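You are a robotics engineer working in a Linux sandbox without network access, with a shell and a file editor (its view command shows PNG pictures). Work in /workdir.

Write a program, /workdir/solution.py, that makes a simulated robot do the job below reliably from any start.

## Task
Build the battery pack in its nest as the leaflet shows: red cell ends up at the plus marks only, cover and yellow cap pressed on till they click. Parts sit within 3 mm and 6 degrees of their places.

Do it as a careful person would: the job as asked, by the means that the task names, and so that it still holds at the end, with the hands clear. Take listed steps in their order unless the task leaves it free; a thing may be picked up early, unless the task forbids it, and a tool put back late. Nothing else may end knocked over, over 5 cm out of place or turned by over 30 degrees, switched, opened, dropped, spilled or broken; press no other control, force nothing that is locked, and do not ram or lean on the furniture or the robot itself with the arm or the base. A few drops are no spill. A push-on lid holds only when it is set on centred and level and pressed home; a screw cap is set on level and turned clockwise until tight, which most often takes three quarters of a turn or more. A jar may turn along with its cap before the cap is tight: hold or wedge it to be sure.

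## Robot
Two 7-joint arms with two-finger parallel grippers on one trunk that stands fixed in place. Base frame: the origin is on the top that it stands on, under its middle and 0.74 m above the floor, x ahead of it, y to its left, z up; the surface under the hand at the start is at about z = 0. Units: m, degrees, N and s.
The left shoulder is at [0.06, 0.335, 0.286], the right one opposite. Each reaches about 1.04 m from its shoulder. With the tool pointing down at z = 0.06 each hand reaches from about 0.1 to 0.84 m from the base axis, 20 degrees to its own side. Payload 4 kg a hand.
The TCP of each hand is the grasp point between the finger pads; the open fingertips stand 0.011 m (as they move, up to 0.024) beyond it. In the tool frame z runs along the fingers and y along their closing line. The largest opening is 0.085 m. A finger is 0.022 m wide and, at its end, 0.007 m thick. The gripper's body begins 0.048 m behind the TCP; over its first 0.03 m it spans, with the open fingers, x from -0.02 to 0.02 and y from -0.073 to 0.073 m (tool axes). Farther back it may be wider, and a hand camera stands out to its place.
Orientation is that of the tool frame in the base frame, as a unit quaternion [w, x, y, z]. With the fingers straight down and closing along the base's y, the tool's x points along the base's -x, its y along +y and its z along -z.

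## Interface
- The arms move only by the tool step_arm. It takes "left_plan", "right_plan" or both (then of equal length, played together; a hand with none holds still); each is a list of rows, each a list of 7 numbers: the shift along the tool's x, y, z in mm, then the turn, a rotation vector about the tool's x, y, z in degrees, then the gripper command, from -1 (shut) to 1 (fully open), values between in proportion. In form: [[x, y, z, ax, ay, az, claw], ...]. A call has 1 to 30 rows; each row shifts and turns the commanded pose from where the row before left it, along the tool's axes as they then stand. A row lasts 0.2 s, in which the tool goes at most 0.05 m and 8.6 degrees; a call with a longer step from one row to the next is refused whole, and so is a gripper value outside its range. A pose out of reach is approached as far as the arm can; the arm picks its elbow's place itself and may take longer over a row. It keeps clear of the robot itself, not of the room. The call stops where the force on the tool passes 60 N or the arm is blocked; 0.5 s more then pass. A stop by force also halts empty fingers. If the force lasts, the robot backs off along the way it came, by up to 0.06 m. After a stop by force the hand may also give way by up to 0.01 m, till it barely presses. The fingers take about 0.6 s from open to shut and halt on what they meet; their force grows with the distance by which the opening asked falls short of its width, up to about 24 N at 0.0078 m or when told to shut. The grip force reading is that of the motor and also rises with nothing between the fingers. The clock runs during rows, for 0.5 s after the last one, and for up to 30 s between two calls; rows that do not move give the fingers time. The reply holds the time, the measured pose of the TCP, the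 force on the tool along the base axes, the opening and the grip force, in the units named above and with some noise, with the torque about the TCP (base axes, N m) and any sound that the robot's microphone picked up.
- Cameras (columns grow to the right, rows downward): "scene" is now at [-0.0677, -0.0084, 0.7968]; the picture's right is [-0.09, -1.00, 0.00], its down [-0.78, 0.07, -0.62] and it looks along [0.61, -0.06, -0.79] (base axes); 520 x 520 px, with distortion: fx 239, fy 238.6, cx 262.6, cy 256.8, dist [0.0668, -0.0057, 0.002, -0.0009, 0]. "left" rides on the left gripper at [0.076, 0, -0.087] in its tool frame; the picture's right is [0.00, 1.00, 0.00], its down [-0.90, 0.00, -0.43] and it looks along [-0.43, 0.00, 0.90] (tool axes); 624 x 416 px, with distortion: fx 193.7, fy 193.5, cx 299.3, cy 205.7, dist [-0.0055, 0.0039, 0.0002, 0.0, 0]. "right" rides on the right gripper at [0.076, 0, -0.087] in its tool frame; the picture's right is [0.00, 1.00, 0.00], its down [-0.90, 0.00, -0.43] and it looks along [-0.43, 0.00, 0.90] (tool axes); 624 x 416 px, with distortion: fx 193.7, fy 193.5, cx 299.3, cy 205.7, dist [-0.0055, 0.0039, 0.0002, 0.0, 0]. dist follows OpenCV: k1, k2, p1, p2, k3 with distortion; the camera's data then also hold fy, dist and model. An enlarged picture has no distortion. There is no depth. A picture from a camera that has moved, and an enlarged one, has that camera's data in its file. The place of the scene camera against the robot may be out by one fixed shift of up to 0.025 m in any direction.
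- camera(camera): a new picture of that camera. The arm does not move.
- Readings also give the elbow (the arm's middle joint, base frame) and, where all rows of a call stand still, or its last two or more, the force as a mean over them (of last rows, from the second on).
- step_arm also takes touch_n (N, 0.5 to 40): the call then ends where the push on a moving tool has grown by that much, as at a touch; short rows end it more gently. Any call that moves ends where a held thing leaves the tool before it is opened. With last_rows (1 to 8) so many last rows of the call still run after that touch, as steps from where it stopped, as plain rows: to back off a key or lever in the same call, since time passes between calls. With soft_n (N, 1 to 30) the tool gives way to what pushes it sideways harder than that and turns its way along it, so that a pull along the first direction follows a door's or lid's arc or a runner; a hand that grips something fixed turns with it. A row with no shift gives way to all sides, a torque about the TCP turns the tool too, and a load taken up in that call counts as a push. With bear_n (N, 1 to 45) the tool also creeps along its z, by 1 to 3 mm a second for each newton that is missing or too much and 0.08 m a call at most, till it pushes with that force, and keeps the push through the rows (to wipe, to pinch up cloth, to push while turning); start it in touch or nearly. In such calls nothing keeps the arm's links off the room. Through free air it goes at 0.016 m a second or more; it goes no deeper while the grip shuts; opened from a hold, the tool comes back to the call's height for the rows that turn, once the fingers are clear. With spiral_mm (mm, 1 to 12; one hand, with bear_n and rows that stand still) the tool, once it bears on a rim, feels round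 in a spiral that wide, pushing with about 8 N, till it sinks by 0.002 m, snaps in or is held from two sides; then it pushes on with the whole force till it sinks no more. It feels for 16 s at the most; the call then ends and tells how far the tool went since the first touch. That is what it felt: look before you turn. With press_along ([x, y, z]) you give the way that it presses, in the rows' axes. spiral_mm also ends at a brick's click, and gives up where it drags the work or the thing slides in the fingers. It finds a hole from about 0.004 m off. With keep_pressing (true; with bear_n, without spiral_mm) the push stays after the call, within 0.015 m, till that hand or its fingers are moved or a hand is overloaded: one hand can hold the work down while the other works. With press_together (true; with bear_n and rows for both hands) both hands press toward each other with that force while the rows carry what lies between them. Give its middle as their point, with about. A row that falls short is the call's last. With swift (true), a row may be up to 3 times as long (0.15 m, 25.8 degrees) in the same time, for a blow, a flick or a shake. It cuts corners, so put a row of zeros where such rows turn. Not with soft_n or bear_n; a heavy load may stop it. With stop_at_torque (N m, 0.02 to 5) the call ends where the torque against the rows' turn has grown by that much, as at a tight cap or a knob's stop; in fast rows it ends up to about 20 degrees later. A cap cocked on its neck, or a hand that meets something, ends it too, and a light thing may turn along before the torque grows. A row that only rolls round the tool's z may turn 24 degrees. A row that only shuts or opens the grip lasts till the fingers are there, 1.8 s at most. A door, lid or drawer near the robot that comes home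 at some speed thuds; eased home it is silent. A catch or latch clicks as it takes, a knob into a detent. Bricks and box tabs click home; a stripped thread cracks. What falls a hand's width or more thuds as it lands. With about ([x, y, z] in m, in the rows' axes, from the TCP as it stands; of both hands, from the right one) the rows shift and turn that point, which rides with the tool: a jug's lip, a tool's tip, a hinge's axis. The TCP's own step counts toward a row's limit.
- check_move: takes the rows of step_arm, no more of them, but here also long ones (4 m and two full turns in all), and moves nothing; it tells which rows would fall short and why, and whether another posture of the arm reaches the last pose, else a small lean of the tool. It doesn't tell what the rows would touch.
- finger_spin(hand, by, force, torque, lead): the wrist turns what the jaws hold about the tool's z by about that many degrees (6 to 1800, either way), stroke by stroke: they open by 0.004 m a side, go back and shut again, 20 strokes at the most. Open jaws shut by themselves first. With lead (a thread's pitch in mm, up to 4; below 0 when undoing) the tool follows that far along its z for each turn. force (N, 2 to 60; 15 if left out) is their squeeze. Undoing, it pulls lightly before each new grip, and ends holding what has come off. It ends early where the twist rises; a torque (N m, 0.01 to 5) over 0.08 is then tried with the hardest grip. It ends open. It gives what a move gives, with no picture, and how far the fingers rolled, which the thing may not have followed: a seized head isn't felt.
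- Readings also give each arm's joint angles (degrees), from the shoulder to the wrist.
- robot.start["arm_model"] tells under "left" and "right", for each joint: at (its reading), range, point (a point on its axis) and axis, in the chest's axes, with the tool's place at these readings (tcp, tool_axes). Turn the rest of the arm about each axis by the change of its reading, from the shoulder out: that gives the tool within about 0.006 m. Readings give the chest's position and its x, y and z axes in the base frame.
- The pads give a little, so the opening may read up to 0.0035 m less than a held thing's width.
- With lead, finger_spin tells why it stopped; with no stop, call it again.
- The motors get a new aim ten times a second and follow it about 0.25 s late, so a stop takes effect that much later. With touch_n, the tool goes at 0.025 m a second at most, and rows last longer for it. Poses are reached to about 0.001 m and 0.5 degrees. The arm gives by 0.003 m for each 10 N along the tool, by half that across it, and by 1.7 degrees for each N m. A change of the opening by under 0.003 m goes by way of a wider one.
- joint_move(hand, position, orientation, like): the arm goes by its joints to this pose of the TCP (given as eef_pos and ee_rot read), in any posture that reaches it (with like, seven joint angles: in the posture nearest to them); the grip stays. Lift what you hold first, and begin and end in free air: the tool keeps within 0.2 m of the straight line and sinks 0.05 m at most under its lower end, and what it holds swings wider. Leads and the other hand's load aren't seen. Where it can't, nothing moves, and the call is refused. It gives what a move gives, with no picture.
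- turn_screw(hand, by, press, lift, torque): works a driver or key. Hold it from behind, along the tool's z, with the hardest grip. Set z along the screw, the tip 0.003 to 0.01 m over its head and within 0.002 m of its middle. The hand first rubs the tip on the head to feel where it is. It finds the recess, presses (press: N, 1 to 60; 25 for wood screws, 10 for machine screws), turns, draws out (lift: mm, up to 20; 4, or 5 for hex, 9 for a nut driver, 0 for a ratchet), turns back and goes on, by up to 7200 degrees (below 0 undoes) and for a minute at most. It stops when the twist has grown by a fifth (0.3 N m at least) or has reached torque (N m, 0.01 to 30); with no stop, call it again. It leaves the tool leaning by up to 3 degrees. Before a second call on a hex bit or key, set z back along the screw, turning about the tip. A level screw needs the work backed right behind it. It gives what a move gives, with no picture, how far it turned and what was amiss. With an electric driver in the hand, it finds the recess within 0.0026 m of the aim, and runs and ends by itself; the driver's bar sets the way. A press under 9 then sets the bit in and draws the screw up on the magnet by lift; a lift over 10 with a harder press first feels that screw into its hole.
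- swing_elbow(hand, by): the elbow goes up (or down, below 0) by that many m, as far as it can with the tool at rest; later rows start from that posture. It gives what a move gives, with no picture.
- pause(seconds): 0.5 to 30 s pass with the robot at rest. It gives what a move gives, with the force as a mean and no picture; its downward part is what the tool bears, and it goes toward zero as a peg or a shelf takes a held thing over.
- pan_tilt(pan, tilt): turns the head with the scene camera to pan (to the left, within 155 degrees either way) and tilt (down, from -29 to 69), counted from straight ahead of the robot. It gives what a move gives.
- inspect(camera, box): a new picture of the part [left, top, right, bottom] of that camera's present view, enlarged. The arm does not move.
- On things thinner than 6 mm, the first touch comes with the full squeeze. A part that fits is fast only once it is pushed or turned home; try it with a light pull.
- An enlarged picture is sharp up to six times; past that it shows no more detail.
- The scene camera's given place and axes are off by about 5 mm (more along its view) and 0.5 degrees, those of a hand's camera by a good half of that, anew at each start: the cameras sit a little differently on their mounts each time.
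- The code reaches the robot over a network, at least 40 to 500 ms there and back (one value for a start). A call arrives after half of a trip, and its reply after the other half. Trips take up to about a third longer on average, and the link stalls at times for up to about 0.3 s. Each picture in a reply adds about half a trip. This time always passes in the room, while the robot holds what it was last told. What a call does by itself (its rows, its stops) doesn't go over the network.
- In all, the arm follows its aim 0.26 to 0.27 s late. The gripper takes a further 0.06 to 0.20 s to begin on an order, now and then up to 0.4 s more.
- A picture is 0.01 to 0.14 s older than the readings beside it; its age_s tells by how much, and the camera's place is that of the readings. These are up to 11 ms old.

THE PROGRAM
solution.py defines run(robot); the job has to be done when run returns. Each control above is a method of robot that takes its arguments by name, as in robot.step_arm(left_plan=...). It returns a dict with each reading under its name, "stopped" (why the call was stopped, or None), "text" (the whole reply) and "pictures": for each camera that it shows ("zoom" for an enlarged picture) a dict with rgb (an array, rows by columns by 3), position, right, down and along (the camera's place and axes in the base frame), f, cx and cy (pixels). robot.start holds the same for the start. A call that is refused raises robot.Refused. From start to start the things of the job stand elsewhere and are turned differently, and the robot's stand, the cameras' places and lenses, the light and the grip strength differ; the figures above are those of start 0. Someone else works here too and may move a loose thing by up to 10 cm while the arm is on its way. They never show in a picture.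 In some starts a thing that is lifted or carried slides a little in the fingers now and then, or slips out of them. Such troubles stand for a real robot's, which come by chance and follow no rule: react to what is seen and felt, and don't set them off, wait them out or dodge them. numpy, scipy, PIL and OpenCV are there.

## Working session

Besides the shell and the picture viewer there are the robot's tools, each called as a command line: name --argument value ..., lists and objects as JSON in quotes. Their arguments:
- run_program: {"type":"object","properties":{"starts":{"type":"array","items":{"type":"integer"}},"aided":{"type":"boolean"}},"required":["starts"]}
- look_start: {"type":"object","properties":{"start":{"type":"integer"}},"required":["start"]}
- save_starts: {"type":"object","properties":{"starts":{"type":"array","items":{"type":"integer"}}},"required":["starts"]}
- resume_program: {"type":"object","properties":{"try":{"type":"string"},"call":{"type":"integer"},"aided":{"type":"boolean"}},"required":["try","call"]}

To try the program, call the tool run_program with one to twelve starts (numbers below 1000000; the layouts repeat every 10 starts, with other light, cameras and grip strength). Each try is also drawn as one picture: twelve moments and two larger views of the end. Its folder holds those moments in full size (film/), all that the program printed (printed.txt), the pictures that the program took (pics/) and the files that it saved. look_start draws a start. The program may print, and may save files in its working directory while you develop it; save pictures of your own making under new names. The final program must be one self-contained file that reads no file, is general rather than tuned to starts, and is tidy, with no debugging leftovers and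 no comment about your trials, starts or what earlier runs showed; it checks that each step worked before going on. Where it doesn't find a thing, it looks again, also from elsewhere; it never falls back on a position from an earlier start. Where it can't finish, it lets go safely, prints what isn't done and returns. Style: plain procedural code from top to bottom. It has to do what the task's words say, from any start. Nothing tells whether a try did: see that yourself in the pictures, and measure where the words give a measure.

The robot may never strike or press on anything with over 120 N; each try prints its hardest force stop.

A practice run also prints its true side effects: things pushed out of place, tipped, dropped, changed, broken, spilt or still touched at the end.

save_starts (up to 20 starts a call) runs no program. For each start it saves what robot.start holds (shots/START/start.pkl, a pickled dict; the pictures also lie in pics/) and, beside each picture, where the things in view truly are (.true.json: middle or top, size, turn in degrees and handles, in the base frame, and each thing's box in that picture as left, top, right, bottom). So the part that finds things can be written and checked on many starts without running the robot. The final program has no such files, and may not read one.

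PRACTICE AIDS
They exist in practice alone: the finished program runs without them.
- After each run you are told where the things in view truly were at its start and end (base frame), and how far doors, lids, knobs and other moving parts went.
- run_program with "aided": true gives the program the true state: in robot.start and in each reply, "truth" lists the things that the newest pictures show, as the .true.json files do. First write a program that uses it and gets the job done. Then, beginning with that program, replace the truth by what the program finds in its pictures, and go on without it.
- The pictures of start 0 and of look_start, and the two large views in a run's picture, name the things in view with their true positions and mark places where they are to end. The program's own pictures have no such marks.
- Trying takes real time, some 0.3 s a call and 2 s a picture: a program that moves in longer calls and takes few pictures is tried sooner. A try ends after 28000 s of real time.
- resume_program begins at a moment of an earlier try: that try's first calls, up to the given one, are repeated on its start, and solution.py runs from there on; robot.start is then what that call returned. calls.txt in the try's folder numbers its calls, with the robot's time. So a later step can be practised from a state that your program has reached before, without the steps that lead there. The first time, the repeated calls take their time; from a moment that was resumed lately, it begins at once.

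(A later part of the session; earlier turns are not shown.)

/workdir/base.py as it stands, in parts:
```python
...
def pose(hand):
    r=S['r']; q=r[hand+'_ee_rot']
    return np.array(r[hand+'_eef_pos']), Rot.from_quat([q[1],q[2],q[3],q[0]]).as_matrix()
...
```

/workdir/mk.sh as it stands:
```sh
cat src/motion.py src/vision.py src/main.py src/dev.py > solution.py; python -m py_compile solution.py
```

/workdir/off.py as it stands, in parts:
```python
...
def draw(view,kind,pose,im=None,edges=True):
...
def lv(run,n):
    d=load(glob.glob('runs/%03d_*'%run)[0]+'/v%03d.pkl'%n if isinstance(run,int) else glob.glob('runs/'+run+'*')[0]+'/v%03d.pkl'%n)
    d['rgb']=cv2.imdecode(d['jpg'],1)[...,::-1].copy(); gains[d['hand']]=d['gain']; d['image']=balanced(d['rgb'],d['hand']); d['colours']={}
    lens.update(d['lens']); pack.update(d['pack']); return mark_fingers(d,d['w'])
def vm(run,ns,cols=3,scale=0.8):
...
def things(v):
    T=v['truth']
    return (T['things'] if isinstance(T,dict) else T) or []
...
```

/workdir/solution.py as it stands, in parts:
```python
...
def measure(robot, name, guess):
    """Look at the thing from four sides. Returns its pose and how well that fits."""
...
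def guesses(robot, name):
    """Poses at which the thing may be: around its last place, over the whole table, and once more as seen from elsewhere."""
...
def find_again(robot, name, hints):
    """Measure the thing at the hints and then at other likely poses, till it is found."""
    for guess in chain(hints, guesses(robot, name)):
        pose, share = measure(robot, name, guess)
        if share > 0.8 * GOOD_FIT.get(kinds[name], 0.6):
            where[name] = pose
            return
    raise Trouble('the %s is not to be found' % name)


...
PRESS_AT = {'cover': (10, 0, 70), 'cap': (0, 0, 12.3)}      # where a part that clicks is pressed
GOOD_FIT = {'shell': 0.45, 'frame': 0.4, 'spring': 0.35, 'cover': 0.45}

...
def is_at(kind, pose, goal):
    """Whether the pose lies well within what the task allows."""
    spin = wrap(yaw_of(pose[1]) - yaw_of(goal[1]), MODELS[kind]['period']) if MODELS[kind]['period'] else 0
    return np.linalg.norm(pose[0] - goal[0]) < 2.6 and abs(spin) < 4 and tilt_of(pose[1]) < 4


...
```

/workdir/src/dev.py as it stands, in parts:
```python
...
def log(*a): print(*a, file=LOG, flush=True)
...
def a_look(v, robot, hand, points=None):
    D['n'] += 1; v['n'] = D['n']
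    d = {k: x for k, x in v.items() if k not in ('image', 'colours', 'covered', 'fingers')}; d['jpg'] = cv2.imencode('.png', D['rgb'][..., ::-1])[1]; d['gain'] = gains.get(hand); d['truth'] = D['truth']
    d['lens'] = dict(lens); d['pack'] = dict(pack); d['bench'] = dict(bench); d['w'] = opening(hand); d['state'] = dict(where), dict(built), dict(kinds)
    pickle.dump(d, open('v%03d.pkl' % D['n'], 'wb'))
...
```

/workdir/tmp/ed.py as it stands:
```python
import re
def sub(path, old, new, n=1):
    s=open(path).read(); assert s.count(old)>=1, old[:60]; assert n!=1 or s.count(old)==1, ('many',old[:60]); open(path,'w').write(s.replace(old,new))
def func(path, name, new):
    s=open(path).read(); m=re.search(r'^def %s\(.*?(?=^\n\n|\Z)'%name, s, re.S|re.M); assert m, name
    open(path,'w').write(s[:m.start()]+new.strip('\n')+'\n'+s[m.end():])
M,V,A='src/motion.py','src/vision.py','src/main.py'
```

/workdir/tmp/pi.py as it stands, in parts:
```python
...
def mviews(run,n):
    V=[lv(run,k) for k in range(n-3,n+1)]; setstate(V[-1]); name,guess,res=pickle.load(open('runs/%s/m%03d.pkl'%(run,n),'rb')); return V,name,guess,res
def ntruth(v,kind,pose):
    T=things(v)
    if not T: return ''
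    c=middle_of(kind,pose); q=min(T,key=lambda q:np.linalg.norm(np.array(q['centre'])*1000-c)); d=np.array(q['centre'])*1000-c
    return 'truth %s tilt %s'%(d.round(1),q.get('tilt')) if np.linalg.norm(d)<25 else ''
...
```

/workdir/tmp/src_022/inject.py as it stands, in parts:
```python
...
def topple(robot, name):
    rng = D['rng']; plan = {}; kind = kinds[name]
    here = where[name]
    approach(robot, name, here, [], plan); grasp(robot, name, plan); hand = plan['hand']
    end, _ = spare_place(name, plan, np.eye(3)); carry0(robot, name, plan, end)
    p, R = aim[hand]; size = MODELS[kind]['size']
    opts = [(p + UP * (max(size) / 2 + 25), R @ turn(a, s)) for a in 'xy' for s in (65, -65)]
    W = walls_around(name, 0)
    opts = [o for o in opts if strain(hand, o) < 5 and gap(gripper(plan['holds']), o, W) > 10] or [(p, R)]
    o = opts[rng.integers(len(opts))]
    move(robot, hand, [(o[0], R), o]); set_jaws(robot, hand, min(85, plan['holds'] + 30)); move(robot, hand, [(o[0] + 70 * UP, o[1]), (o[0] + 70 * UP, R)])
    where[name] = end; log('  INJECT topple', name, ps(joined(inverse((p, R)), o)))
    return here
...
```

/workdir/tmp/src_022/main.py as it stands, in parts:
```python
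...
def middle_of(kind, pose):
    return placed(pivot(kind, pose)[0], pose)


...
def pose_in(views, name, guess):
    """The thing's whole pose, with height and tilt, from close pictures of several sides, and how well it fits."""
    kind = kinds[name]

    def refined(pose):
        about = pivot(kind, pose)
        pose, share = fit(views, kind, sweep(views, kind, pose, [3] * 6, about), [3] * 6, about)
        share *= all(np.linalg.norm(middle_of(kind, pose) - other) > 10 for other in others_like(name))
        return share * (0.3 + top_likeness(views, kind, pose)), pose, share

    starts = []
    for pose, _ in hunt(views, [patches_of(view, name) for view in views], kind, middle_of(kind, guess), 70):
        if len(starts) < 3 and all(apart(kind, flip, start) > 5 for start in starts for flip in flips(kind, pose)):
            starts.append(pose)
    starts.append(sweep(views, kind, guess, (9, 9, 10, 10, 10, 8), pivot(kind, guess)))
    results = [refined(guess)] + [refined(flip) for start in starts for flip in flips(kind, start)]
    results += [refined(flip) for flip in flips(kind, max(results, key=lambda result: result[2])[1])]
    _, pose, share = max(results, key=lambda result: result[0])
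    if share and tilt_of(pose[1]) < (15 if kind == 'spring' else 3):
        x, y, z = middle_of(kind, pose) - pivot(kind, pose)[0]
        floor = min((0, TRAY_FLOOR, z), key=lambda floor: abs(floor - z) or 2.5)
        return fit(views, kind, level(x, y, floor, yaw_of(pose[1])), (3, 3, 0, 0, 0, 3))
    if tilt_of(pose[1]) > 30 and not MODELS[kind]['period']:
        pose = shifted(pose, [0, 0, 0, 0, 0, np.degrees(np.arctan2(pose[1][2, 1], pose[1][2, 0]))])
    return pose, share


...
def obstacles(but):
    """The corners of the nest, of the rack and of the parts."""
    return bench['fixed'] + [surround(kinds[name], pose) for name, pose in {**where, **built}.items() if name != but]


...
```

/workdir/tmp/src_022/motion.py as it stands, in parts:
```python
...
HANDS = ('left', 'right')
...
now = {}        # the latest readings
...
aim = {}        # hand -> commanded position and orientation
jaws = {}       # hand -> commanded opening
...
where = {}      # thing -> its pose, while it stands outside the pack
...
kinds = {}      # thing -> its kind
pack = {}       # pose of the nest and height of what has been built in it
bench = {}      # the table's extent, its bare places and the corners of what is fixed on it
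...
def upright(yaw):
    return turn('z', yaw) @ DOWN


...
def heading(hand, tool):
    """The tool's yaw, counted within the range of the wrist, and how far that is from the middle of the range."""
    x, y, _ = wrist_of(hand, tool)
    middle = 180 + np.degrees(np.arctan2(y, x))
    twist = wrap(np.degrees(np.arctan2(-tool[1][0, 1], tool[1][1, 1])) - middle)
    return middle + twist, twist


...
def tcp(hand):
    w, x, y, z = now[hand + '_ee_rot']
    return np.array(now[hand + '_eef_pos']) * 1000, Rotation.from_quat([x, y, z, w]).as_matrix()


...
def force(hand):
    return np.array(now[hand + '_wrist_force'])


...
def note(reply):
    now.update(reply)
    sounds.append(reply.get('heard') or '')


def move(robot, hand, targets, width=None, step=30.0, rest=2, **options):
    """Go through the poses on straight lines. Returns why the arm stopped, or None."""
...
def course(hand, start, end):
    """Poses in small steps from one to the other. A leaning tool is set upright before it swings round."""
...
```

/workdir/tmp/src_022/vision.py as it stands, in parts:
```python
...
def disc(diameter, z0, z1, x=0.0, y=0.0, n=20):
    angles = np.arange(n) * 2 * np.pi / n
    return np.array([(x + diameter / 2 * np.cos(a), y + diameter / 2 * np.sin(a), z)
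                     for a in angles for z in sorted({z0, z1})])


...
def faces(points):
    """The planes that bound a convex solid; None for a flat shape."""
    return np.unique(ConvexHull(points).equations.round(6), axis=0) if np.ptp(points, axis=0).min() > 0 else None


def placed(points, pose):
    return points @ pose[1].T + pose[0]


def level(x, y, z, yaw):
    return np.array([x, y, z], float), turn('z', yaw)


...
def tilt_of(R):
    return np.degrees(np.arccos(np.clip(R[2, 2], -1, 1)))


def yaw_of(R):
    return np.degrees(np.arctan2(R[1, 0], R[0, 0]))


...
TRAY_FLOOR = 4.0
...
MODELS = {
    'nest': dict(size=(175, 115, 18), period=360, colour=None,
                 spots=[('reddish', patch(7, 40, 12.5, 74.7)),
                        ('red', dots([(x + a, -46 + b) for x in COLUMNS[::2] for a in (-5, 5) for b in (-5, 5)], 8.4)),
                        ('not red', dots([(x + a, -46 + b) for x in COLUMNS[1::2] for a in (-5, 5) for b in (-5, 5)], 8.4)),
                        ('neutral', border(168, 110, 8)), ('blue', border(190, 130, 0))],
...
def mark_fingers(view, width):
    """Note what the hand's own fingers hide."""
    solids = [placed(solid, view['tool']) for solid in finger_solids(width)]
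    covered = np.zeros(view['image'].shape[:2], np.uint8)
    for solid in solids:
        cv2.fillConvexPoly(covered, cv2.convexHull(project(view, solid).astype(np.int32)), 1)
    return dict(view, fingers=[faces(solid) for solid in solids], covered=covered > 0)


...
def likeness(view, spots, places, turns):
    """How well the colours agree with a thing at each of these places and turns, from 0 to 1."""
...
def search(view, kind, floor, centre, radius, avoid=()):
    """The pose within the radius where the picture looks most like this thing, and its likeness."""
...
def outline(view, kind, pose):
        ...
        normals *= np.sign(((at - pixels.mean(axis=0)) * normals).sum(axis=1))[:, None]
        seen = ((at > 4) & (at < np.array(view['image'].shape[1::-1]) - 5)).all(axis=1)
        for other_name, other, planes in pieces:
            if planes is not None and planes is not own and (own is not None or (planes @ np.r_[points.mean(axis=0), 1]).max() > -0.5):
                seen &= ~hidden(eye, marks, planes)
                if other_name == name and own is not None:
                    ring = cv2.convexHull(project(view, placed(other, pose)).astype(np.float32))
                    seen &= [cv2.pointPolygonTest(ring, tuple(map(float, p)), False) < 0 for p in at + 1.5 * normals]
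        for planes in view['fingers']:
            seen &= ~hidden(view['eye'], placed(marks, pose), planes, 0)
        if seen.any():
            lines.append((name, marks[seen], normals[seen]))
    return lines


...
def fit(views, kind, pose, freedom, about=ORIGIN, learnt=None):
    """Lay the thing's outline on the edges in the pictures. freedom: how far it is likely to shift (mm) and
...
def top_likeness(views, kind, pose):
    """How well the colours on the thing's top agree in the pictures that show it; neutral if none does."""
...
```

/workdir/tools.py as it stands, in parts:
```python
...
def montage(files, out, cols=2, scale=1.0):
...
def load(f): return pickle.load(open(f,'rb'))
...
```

```bash
cd /workdir && cat > tmp/e1.py <<'E'
exec(open('tmp/ed.py').read())
func(V,'top_likeness','''
def side_likeness(views, spots, pose, side, unseen):
    """How well the colours agree on the thing's top (side 1) or under its foot (-1), in the pictures that show it."""
    rays = np.array([view['eye'] for view in views]) - placed(spots[0][1].reshape(-1, 3).mean(axis=0), pose)
    facing = (side * rays @ pose[1][:, 2] / np.linalg.norm(rays, axis=1)).clip(0)
    scores = [likeness(view, spots, pose[0][None], pose[1][None])[0] for view in views]
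    return (facing @ scores + 0.02 * unseen) / (facing.sum() + 0.02)


def right_way_up(views, kind, pose):
    """How surely the thing's top is where the pose has it, from 0 to 1. Of a cell, the redder end is plus."""
    if kind.endswith('cell'):
        top, foot = (side_likeness(views, [('reddish', disc(11, z, z))], pose, side, 0.25) for z, side in ((65, 1), (0, -1)))
        return 0.5 + (top - foot) * (0.5 if kind == 'plus cell' else -0.5)
    spots = [(name, points) for name, points in MODELS[kind]['spots'] if not name.startswith(('not', 'blue'))]
    return side_likeness(views, spots, pose, 1, 0.85 if kind == 'button' else 0.15)     # the button is red all over
''')
sub(V,"return dict(view, fingers=[faces(solid) for solid in solids], covered=covered > 0)","return dict(view, solids=[faces(solid) for solid in solids + bench.get('fixed', [])], covered=covered > 0)")
sub(V,'"""Note what the hand\'s own fingers hide."""','"""Note what the hand\'s own fingers cover, and what else can hide a thing."""')
sub(V,"for planes in view['fingers']:","for planes in view['solids']:")
sub(A,"(0.3 + top_likeness(views, kind, pose))","(0.3 + right_way_up(views, kind, pose))")
sub(A,"""    kind = kinds[name]

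    def refined(pose):""","""    kind = kinds[name]
    if kind.endswith('cell'):
        views = [dict(view, solids=view['solids'] + [faces(corners) for corners in obstacles(name)]) for view in views]

    def refined(pose):""")
sub(A,"np.linalg.norm(middle_of(kind, pose) - other) > 10 for","np.linalg.norm((middle_of(kind, pose) - other) * [1, 1, 0.3]) > 10 for")
sub(A,"""        floor = min((0, TRAY_FLOOR, z), key=lambda floor: abs(floor - z) or 2.5)
        return fit(views, kind, level(x, y, floor, yaw_of(pose[1])), (3, 3, 0, 0, 0, 3))""","""        return fit(views, kind, level(x, y, max(z, 0), yaw_of(pose[1])), (3, 3, 0, 0, 0, 3))""")
sub('src/dev.py',"'covered', 'fingers')","'covered', 'solids')")
sub('off.py',"lens.update(d['lens']); pack.update(d['pack']);","lens.update(d['lens']); pack.update(d['pack']); bench.clear(); bench.update(d.get('bench',{}));")
E
python tmp/e1.py && sh mk.sh; nproc; cat > tmp/pm2.py <<'E'
exec(open('tmp/pi.py').read())
F=sorted(glob.glob('runs/%s*/m*.pkl'%sys.argv[2]))
for f in F[int(sys.argv[1])::2]:
    run,n=f.split('/')[1],int(f[-7:-4])
    if not re.search(sys.argv[3],pickle.load(open(f,'rb'))[0]): continue
    V,name,g,r=mviews(run,n); K=kinds[name]; t=time.time()
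    p,s=pose_in(V,name,g); t1=time.time()
    print(run[-2:],n,name,K[:4],middle_of(K,p).round(),'tilt %.0f (was %.0f, turned %.0f) share %.2f (was %.2f) up %.2f'%(tilt_of(p[1]),tilt_of(r[0][1]),np.degrees(np.arccos(np.clip(p[1][:,2]@r[0][1][:,2],-1,1))),s,r[1],right_way_up(V,K,p)),ntruth(V[-1],K,p),'%.0fs'%(t1-t),flush=True)
E
(OMP_NUM_THREADS=1 python tmp/pm2.py 0 022 'cell|shell' > tmp/o0.txt 2>&1 &  OMP_NUM_THREADS=1 python tmp/pm2.py 1 022 'cell|shell' > tmp/o1.txt 2>&1; wait); sort -k1,1n -k2,2n tmp/o0.txt tmp/o1.txt
```

```text
2
47 19 shell shel [349. -64.  13.] tilt 0 (was 0, turned 0) share 0.52 (was 0.53) up 0.97 truth [-0.   0.  -1.5] tilt 0 9s
47 26 shell shel [360. -49.  18.] tilt 11 (was 11, turned 0) share 0.73 (was 0.73) up 0.86 truth [ 0.1  0.6 -0.1] tilt 13 9s
47 57 cell 2 minu [ 462. -158.   38.] tilt 0 (was 0, turned 0) share 0.96 (was 0.41) up 0.61 truth [ 0.1 -0.2  0.7] tilt 180 3s
47 66 cell 2 minu [ 462. -158.   38.] tilt 0 (was 0, turned 0) share 0.94 (was 0.41) up 0.61 truth [ 0.2 -0.1  0.5] tilt 180 3s
47 76 cell 2 minu [ 462. -158.   56.] tilt 179 (was 180, turned 1) share 1.00 (was 0.85) up 0.54 truth [  0.1   0.1 -16.5] tilt 180 3s
47 82 cell 2 minu [ 462. -158.   38.] tilt 0 (was 0, turned 0) share 0.99 (was 0.44) up 0.61 truth [-0.5 -0.   0.7] tilt 180 3s
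47 91 cell 2 minu [ 462. -158.   38.] tilt 0 (was 0, turned 0) share 0.95 (was 0.42) up 0.61 truth [-0.3  0.1  0.6] tilt 180 3s
47 101 cell 2 minu [ 463. -159.   54.] tilt 176 (was 179, turned 3) share 0.94 (was 0.94) up 0.54 truth [ -1.1   1.5 -15.4] tilt 180 3s
47 108 cell 2 minu [541.  59.  10.] tilt 90 (was 90, turned 180) share 0.90 (was 0.90) up 0.58 truth [ 0.1 -0.6 -0.5] tilt 90 4s
47 122 cell 2 minu [551.  48.  33.] tilt 180 (was 180, turned 0) share 0.99 (was 0.99) up 0.87 truth [ 0.4  0.2 -0.1] tilt 0 4s
47 131 cell 2 minu [551.  47.  10.] tilt 90 (was 90, turned 180) share 0.90 (was 0.92) up 0.89 truth [-0.3 -0.2 -0.5] tilt 90 4s
47 144 cell 2 minu [552.  48.  33.] tilt 180 (was 180, turned 0) share 0.99 (was 0.99) up 0.87 truth [ 0.  -0.3 -0. ] tilt 0 4s
47 151 cell 2 minu [551.  48.  10.] tilt 90 (was 90, turned 180) share 0.91 (was 0.92) up 0.86 truth [ 0.3 -0.4 -0.5] tilt 90 4s
47 158 cell 2 minu [577.  72.  10.] tilt 90 (was 90, turned 180) share 0.89 (was 0.90) up 0.71 truth [ 0.1  0.2 -0.9] tilt 90 4s
47 164 cell 2 minu [618. 131.   9.] tilt 90 (was 90, turned 180) share 0.84 (was 0.89) up 0.91 truth [-0.1 -0.3 -0.4] tilt 90 4s
47 176 cell 2 minu [553.  92.  33.] tilt 180 (was 180, turned 0) share 1.00 (was 1.00) up 0.87 truth [ 0.  -0.3 -0.3] tilt 0 3s
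50 48 cell 8 minu [ 502. -311.   34.] tilt 90 (was 90, turned 0) share 0.89 (was 0.86) up 0.65 truth [ 0.3 -0.3 -0.6] tilt 90 4s
50 58 cell 8 minu [556. -83.   9.] tilt 90 (was 90, turned 180) share 0.91 (was 0.89) up 0.78 truth [ 0.3 -0.6 -0.3] tilt 90 4s
50 70 cell 8 minu [551. -41.  33.] tilt 180 (was 180, turned 0) share 1.00 (was 1.00) up 0.87 truth [ 0.1  0.  -0.2] tilt 0 4s
50 77 cell 8 minu [552. -39.   9.] tilt 90 (was 90, turned 180) share 0.90 (was 0.89) up 0.88 truth [-0.3  0.5 -0.1] tilt 90 4s
50 90 cell 8 minu [553. -39.  33.] tilt 180 (was 180, turned 0) share 1.00 (was 1.00) up 0.87 truth [-0.1 -0.3  0.1] tilt 0 4s
50 97 cell 8 minu [552. -39.  10.] tilt 90 (was 90, turned 180) share 0.91 (was 0.93) up 0.82 truth [-0.4 -0.4 -0.7] tilt 90 4s
50 110 cell 8 minu [552. -38.  33.] tilt 180 (was 180, turned 0) share 0.99 (was 0.99) up 0.87 truth [-0.1  0.1 -0.4] tilt 0 4s
50 118 cell 8 minu [553. -40.   9.] tilt 90 (was 90, turned 180) share 0.91 (was 0.90) up 0.88 truth [-0.5  0.  -0.3] tilt 90 4s
50 131 cell 8 minu [552. -39.  33.] tilt 180 (was 180, turned 0) share 1.00 (was 1.00) up 0.87 truth [ 0.3 -0.1 -0. ] tilt 0 3s
51 24 cell 1 plus [ 342. -303.   10.] tilt 90 (was 90, turned 0) share 0.91 (was 0.89) up 0.64 truth [-0.8  0.  -0.9] tilt 90 3s
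51 31 cell 1 plus [553. -84.  10.] tilt 90 (was 90, turned 0) share 0.93 (was 0.93) up 0.85 truth [ 0.1 -0.3 -1.2] tilt 90 4s
51 39 cell 1 plus [553. -41.  33.] tilt 0 (was 0, turned 0) share 0.96 (was 0.96) up 0.87 truth [ 0.5 -0.4  0.5] tilt 0 3s
51 53 cell 7 plus [ 493. -227.   28.] tilt 180 (was 0, turned 180) share 0.54 (was 0.84) up 0.61 truth [14.8 11.4 11.4] tilt 180 3s
51 62 cell 3 plus [ 461. -300.   38.] tilt 0 (was 0, turned 0) share 0.98 (was 0.38) up 0.87 truth [-0.5  0.1  0.6] tilt 0 4s
51 71 cell 3 plus [ 462. -300.   38.] tilt 0 (was 0, turned 0) share 0.96 (was 0.42) up 0.87 truth [-0.7  0.   0.6] tilt 0 4s
51 81 cell 3 plus [ 508. -215.   39.] tilt 2 (was 179, turned 177) share 0.00 (was 0.72) up 0.40 truth [-0.2 -1.  -0. ] tilt 180 3s
51 93 cell 3 plus [ 319. -338.   10.] tilt 90 (was 90, turned 0) share 0.96 (was 0.93) up 0.78 truth [ 0.2  0.4 -0.6] tilt 90 4s
51 100 cell 3 plus [ 329. -334.   10.] tilt 90 (was 90, turned 0) share 0.88 (was 0.89) up 0.77 truth [-0.1  0.1 -0.6] tilt 90 4s
51 108 cell 3 plus [552. -85.   9.] tilt 90 (was 90, turned 0) share 0.91 (was 0.91) up 0.90 truth [-0.4 -0.9 -0.3] tilt 90 4s
51 115 cell 3 plus [551. -38.  33.] tilt 0 (was 0, turned 0) share 0.99 (was 1.00) up 0.87 truth [-0.6  0.1  0.4] tilt 0 4s
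51 140 cell 2 minu [ 462. -300.   39.] tilt 180 (was 180, turned 0) share 0.97 (was 0.69) up 0.87 truth [ 0.2 -0.4 -0.3] tilt 0 3s
51 145 cell 2 minu [ 462. -300.   39.] tilt 180 (was 180, turned 0) share 0.97 (was 0.68) up 0.87 truth [ 0.2 -0.4 -0.1] tilt 0 3s
51 156 cell 2 minu [ 462. -300.   39.] tilt 180 (was 180, turned 0) share 0.96 (was 0.68) up 0.87 truth [ 0.1 -0.3 -0.1] tilt 0 4s
54 25 shell shel [ 417. -124.   28.] tilt 16 (was 16, turned 0) share 0.62 (was 0.62) up 0.89 truth [ 0.1 -0.1 -1.2] tilt 16 8s
54 55 cell 10 plus [ 496. -328.   56.] tilt 0 (was 0, turned 0) share 0.95 (was 0.95) up 0.87 truth [-0.6 -0.9  0.7] tilt 0 4s
56 20 shell shel [383. -96.  13.] tilt 0 (was 0, turned 0) share 0.59 (was 0.60) up 0.97 truth [-0.1 -0.1 -0.8] tilt 0 9s
56 29 shell shel [426.  50.  23.] tilt 0 (was 0, turned 0) share 0.48 (was 0.50) up 0.96 truth [-1.3  0.5 -2.8] tilt 0 9s
56 34 shell shel [426.  51.  23.] tilt 0 (was 0, turned 0) share 0.52 (was 0.49) up 0.96 truth [-1.2  0.3 -2.6] tilt 0 8s
56 59 shell shel [420. 619.  14.] tilt 0 (was 0, turned 0) share 0.49 (was 0.51) up 0.99 truth [-0.5  0.1 -1.9] tilt 0 9s
56 85 cell 10 plus [528. -48.  10.] tilt 90 (was 90, turned 0) share 0.93 (was 0.93) up 0.89 truth [ 0.3  0.3 -0.7] tilt 90 4s
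56 92 cell 10 plus [552.   5.  33.] tilt 0 (was 0, turned 0) share 0.91 (was 0.93) up 0.87 truth [0.2 0.3 0.3] tilt 0 4s
58 30 cell 3 plus [ 425. -196.    9.] tilt 90 (was 90, turned 0) share 0.93 (was 0.89) up 0.90 truth [ 0.   0.2 -0.4] tilt 90 4s
58 39 cell 3 plus [556. -84.  10.] tilt 90 (was 90, turned 0) share 0.93 (was 0.92) up 0.90 truth [-0.5 -0.5 -0.6] tilt 90 4s
58 47 cell 3 plus [552. -82.  33.] tilt 0 (was 0, turned 0) share 1.00 (was 1.00) up 0.87 truth [-0.1  0.3  0.5] tilt 0 4s
58 59 cell 5 plus [ 462. -384.   38.] tilt 0 (was 0, turned 0) share 0.99 (was 0.40) up 0.87 truth [-0.2  0.   0.7] tilt 0 5s
58 68 cell 5 plus [ 462. -384.   38.] tilt 0 (was 0, turned 0) share 0.99 (was 0.43) up 0.87 truth [-0.3  0.1  0.7] tilt 0 4s
58 78 cell 5 plus [ 462. -246.   49.] tilt 23 (was 180, turned 157) share 0.63 (was 0.84) up 0.54 truth [  0.2 -11.6 -10.3] tilt 180 3s
58 85 cell 5 plus [ 524. -523.    9.] tilt 90 (was 90, turned 0) share 0.94 (was 0.94) up 0.94 truth [ 0.5  0.4 -0.3] tilt 90 4s
58 93 cell 5 plus [ 509. -525.   32.] tilt 0 (was 0, turned 0) share 1.00 (was 1.00) up 0.87 truth [0.1 0.5 0.5] tilt 0 4s
58 99 cell 5 plus [ 510. -524.   33.] tilt 0 (was 0, turned 0) share 1.00 (was 1.00) up 0.87 truth [-0.6 -0.1  0.5] tilt 0 4s
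58 114 cell 2 minu [ 462. -384.   39.] tilt 180 (was 180, turned 0) share 0.98 (was 0.70) up 0.87 truth [-0.4  0.1  0. ] tilt 0 4s
```

```bash
cd /workdir && cat > tmp/q.py <<'E'
exec(open('tmp/pi.py').read())
ims=[]
for run,n in (('022_start56',29),('022_start47',19)):
    V,name,g,r=mviews(run,n); p=r[0]
    T=[q for q in things(V[-1]) if 'shell' in q['name']][0]; print(T)
    c=np.array(T['centre'])*1000
    p=level(c[0],c[1],c[2]-12,yaw_of(p[1]))
    for v in V[:2]:
        ims.append(cv2.resize(draw(v,'shell',p),None,fx=1.3,fy=1.3))
montage(ims,'tmp/m.png',2,1)
E
python tmp/q.py
```

```text
{'name': 'pack shell', 'centre': [0.425, 0.051, 0.02], 'size': [0.113, 0.056, 0.024], 'yaw': 90.0, 'tilt': 0, 'foot_top_z': [0.008, 0.032]}
{'name': 'pack shell', 'centre': [0.349, -0.064, 0.012], 'size': [0.113, 0.056, 0.024], 'yaw': 114.0, 'tilt': 0, 'foot_top_z': [0.0, 0.024]}
```

View /workdir/tmp/m.png

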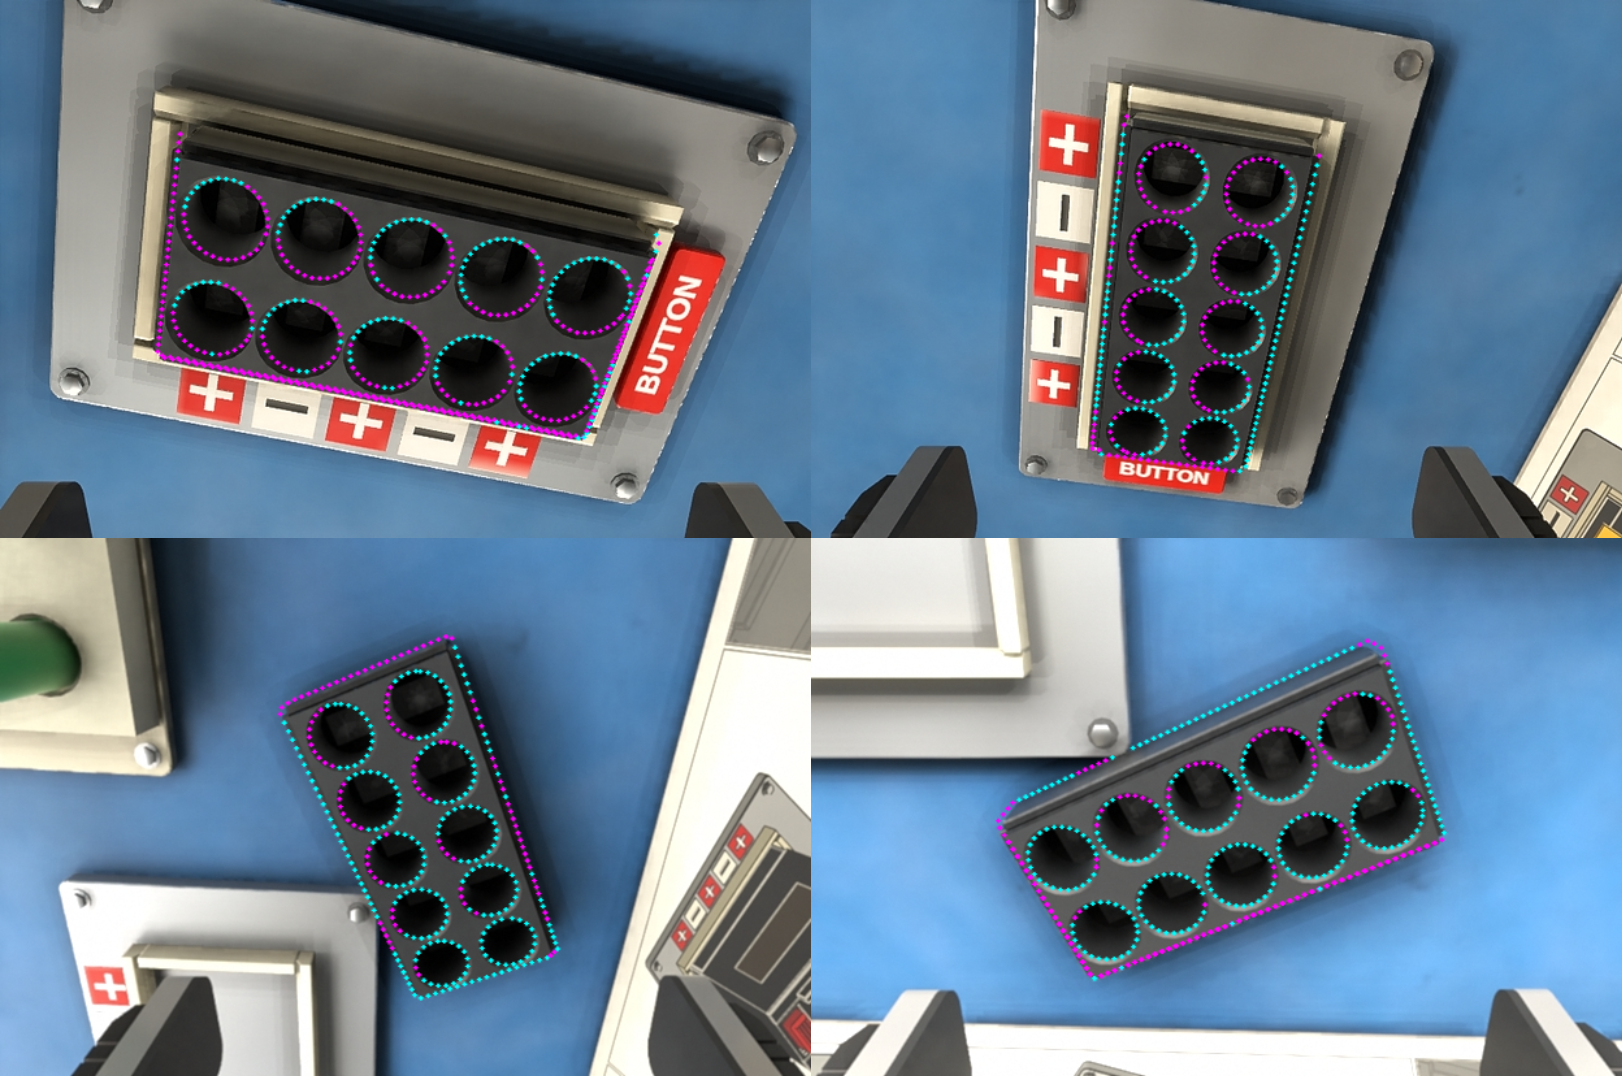

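```bash
cd /workdir && python - <<'E'
import re,glob,collections
S=collections.defaultdict(list)
for f in sorted(glob.glob('runs/02[0-2]*/log.txt')):
    cur=None
    for l in open(f):
        m=re.match(r'([a-z ]+?)( \d+)? call \d+ t',l)
        if m: cur=m[1]
        m=re.match(r'  after v\d+ \[(.*?)\]\[(.*?)\] ([\d.]+)',l)
        if m: S[cur].append(float(m[3]))
for k,v in S.items(): print(k,len(v),sorted(v)[:8],sorted(v)[len(v)//2])
E
```

```text
shell 16 [0.47, 0.5, 0.52, 0.53, 0.53, 0.54, 0.55, 0.61] 0.63
cell 106 [0.78, 0.78, 0.78, 0.79, 0.79, 0.79, 0.79, 0.79] 0.8
frame 8 [0.51, 0.59, 0.61, 0.63, 0.7, 0.71, 0.9, 0.98] 0.7
narrow plate 7 [0.99, 0.99, 1.0, 1.0, 1.0, 1.0, 1.0] 1.0
wide plate 5 [0.72, 0.98, 1.0, 1.0, 1.0] 1.0
button 5 [0.88, 0.88, 0.9, 0.95, 0.98] 0.9
spring 6 [0.35, 0.53, 0.6, 0.62, 0.76, 0.8] 0.62
cap 6 [0.77, 0.91, 0.97, 1.0, 1.0, 1.0] 1.0
cover 5 [0.56, 0.56, 0.62, 0.63, 0.89] 0.62
other wide plate 4 [0.73, 0.88, 0.92, 1.0] 0.92
board 4 [0.99, 0.99, 0.99, 1.0] 0.99
```

```bash
cd /workdir && cat > tmp/e2.py <<'E'
exec(open('tmp/ed.py').read())
sub(A,"return np.linalg.norm(pose[0] - goal[0]) < 2.6 and abs(spin) < 4","return np.hypot(*(pose[0] - goal[0])[:2]) < 2.6 and abs(pose[0] - goal[0])[2] < 4 and abs(spin) < 4")
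sub(A,'"""Whether the pose lies well within what the task allows."""','"""Whether the pose is the goal, as nearly as the pictures can tell."""')
sub(A,"GOOD_FIT = {'shell': 0.45,","GOOD_FIT = {'shell': 0.4,")
sub(A,"""        pose, share = measure(robot, name, guess)
        if share > 0.8 * GOOD_FIT.get(kinds[name], 0.6):
            where[name] = pose
            return
""","""        for _ in range(2):
            pose, share = measure(robot, name, guess)
            if share < 0.8 * GOOD_FIT.get(kind, 0.6):
                break
            if np.hypot(*(middle_of(kind, pose) - middle_of(kind, guess))[:2]) < 45:
                where[name] = pose
                return
            guess = pose
""")
sub(A,"""    for guess in chain(hints, guesses(robot, name)):""","""    kind = kinds[name]
    for guess in chain(hints, guesses(robot, name)):""")
E
python tmp/e2.py; cat src/motion.py > solution.py; cat >> solution.py <<'E'
def wrap(degrees, period=360.0):
    return (degrees + period / 2) % period - period / 2
def run(robot):
    note(robot.start)
    for h in HANDS: aim[h]=tcp(h); jaws[h]=85
    print(now['left_joint angles'], tcp('left')[0], heading('left',tcp('left')))
    R=upright(270); p=np.array([425.2,-49.9,105])-10*R[:,0]
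    p0,R0=aim['left']
    way=course('left',(p0,R0),(np.r_[p[:2],105],R))
    for k in range(0,len(way),3):
        move(robot,'left',way[k:k+3],rest=0)
        print(now['left_joint angles'], tcp('left')[0].round(), way[k:k+3][-1][0].round(), np.round(heading('left',tcp('left'))), [l for l in now['text'].split('\n') if not l.startswith(('left','right','clock','chest','head'))])
E
```

```text
(no output)
```

resume_program --try "022_start52" --call 13

```text
start 52: the program ran to its end; ended at 42 s after 4 calls; force stops 0; side effects: none; picture: runs/023_start52/film.png
truly, at the start (base frame, m): pack shell middle [0.382, -0.235, 0.012], turned 107.0 degrees; pack cell middle [0.462, -0.216, 0.039], turned 90.0 degrees; pack cell middle [0.462, -0.3, 0.039], turned 90.0 degrees; pack cell middle [0.462, -0.258, 0.039], turned 90.0 degrees; pack cell middle [0.462, -0.342, 0.039], turned 90.0 degrees; pack cell middle [0.462, -0.384, 0.039], turned 90.0 degrees; pack cell middle [0.508, -0.258, 0.039], turned 90.0 degrees; pack cell middle [0.508, -0.216, 0.039], turned 90.0 degrees; pack cell middle [0.508, -0.3, 0.039], turned 90.0 degrees; pack cell middle [0.508, -0.342, 0.039], turned 90.0 degrees; pack cell middle [0.508, -0.384, 0.039], turned 90.0 degrees; cell frame middle [0.336, -0.385, 0.008], turned 101.0 degrees; narrow bus plate middle [0.472, 0.159, 0.012], turned 72.0 degrees; wide bus plate middle [0.489, 0.208, 0.012], turned 72.0 degrees; wide bus plate middle [0.508, 0.266, 0.012], turned 72.0 degrees; protection board middle [0.362, 0.177, 0.011], turned 90.0 degrees
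truly, at the end (base frame, m): pack shell middle [0.382, -0.235, 0.012], turned 107.0 degrees; pack cell middle [0.462, -0.216, 0.039], turned 90.0 degrees; pack cell middle [0.462, -0.3, 0.039], turned 90.0 degrees; pack cell middle [0.462, -0.258, 0.039], turned 90.0 degrees; pack cell middle [0.462, -0.342, 0.039], turned 90.0 degrees; pack cell middle [0.462, -0.384, 0.039], turned 90.0 degrees; pack cell middle [0.508, -0.258, 0.039], turned 90.0 degrees; pack cell middle [0.508, -0.216, 0.039], turned 90.0 degrees; pack cell middle [0.508, -0.3, 0.039], turned 90.0 degrees; pack cell middle [0.508, -0.342, 0.039], turned 90.0 degrees; pack cell middle [0.508, -0.384, 0.039], turned 90.0 degrees; cell frame middle [0.336, -0.385, 0.008], turned 101.0 degrees; narrow bus plate middle [0.472, 0.159, 0.012], turned 72.0 degrees; wide bus plate middle [0.489, 0.208, 0.012], turned 72.0 degrees; wide bus plate middle [0.508, 0.266, 0.012], turned 72.0 degrees; protection board middle [0.362, 0.177, 0.011], turned 90.0 degrees
[35.1, 22.3, -10.3, 101.4, 4.5, 56.7, -47.4] [366.   45.2 193.9] (np.float64(180.34388823422373), np.float64(43.66741273842922))
[41.1, 27.3, -4.5, 98.2, 2.5, 54.6, -69.2] [380.  17. 169.] [381.  19. 172.] [203.  68.] []
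[46.3, 32.0, 1.6, 94.0, -1.1, 54.0, -89.6] [395. -10. 148.] [396.  -7. 149.] [225.  91.] []
[51.0, 37.6, 7.5, 89.0, -5.7, 54.0, -109.0] [410. -39. 122.] [410. -34. 127.] [247. 114.] []
[54.9, 42.7, 13.5, 84.2, -11.2, 54.6, -128.4] [424. -64. 100.] [425. -60. 105.] [270. 138.] []
```

```bash
cd /workdir && cat src/motion.py > solution.py; cat >> solution.py <<'E'
def wrap(degrees, period=360.0):
    return (degrees + period / 2) % period - period / 2
def run(robot):
    note(robot.start)
    print(now['left_joint angles'], tcp('left')[0], force('left'), now['text'][-600:])
    for k in range(4):
        note(robot.step_arm(left_plan=[[0]*6+[1]]*2))
        print(now['clock'], now['left_joint angles'], tcp('left')[0], force('left'))
    for d in (5,-5,20,-20):
        note(robot.step_arm(left_plan=[[0,0,d,0,0,0,1]]+[[0]*6+[1]]*2))
        print(now['clock'], now['left_joint angles'], tcp('left')[0], force('left'))
E
```

```text
(no output)
```

resume_program --try "022_start52" --call 12

```text
start 52: the program ran to its end; ended at 46 s after 8 calls; force stops 0; side effects: none; picture: runs/024_start52/film.png
truly, at the start (base frame, m): pack shell middle [0.382, -0.235, 0.012], turned 107.0 degrees; pack cell middle [0.462, -0.216, 0.039], turned 90.0 degrees; pack cell middle [0.462, -0.3, 0.039], turned 90.0 degrees; pack cell middle [0.462, -0.258, 0.039], turned 90.0 degrees; pack cell middle [0.462, -0.342, 0.039], turned 90.0 degrees; pack cell middle [0.462, -0.384, 0.039], turned 90.0 degrees; pack cell middle [0.508, -0.258, 0.039], turned 90.0 degrees; pack cell middle [0.508, -0.216, 0.039], turned 90.0 degrees; pack cell middle [0.508, -0.3, 0.039], turned 90.0 degrees; pack cell middle [0.508, -0.342, 0.039], turned 90.0 degrees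; pack cell middle [0.508, -0.384, 0.039], turned 90.0 degrees; cell frame middle [0.336, -0.385, 0.008], turned 101.0 degrees; narrow bus plate middle [0.472, 0.159, 0.012], turned 72.0 degrees; wide bus plate middle [0.489, 0.208, 0.012], turned 72.0 degrees; wide bus plate middle [0.508, 0.266, 0.012], turned 72.0 degrees; protection board middle [0.362, 0.177, 0.011], turned 90.0 degrees
truly, at the end (base frame, m): pack shell middle [0.382, -0.235, 0.012], turned 107.0 degrees; pack cell middle [0.462, -0.216, 0.039], turned 90.0 degrees; pack cell middle [0.462, -0.3, 0.039], turned 90.0 degrees; pack cell middle [0.462, -0.258, 0.039], turned 90.0 degrees; pack cell middle [0.462, -0.342, 0.039], turned 90.0 degrees; pack cell middle [0.462, -0.384, 0.039], turned 90.0 degrees; pack cell middle [0.508, -0.258, 0.039], turned 90.0 degrees; pack cell middle [0.508, -0.216, 0.039], turned 90.0 degrees; pack cell middle [0.508, -0.3, 0.039], turned 90.0 degrees; pack cell middle [0.508, -0.342, 0.039], turned 90.0 degrees; pack cell middle [0.508, -0.384, 0.039], turned 90.0 degrees; cell frame middle [0.336, -0.385, 0.008], turned 101.0 degrees; narrow bus plate middle [0.472, 0.159, 0.012], turned 72.0 degrees; wide bus plate middle [0.489, 0.208, 0.012], turned 72.0 degrees; wide bus plate middle [0.508, 0.266, 0.012], turned 72.0 degrees; protection board middle [0.362, 0.177, 0.011], turned 90.0 degrees
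[35.1, 22.3, -10.3, 101.4, 4.5, 56.7, -47.4] [365.9  44.9 193.7] [0.5 0.3 0.4] 01.4, 4.5, 56.7, -47.4]
left_elbow: [0.1945, 0.2446, 0.6743]
right_eef_pos: [0.4227, -0.4406, 0.332]
right_ee_rot: [0.0, 1.0, 0.0, 0.001]
right_wrist_force: [0.8, -0.5, 0.4]
right_mean force: [-0.21, -0.1, -0.15]
right_ft_torque: [0.02, 0.03, -0.02]
right_gripper_width: 0.0853
right_finger_force: 0.0
right_joint angles: [-23.3, 9.9, -7.5, 91.0, 1.3, 79.1, 15.7]
right_elbow: [0.1234, -0.3646, 0.6997]
left joints allow a turn about the tool's z of: [280.0, -200.0]
chest position: [0.0001, -0.0001, 0.286]
chest axes: [[1.0, 0.0, 0.0], [0.0, 1.0, 0.0], [0.0, 0.0, 1.0]]
head pan, tilt: [-4.9, 48.9]
37.6 [35.1, 22.3, -10.3, 101.4, 4.5, 56.7, -47.4] [366.   45.  193.9] [-0.2 -0.2  0.4]
38.7 [35.1, 22.3, -10.3, 101.4, 4.5, 56.7, -47.4] [366.   45.  193.8] [ 0.2  0.2 -0.3]
39.8 [35.1, 22.3, -10.3, 101.4, 4.5, 56.7, -47.4] [366.   45.  193.8] [-0.9 -0.1  0.2]
40.9 [35.1, 22.3, -10.3, 101.4, 4.5, 56.7, -47.4] [365.9  45.  193.8] [ 0.4  0.2 -0.6]
42.2 [35.3, 22.9, -10.3, 101.8, 4.6, 55.8, -47.6] [366.   43.9 187.9] [-0.5  0.7  1.2]
43.5 [35.3, 22.6, -10.3, 101.3, 4.5, 56.5, -47.6] [366.6  43.4 192.1] [ 0.5 -0.3 -0.8]
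44.8 [35.6, 24.2, -10.1, 103.2, 5.0, 53.1, -48.1] [365.2  42.8 172.4] [ 0.  -0.5 -0.4]
46.1 [35.4, 22.6, -10.3, 101.6, 4.5, 56.2, -47.7] [365.1  43.3 190.9] [-0.4 -0.1  0. ]
```

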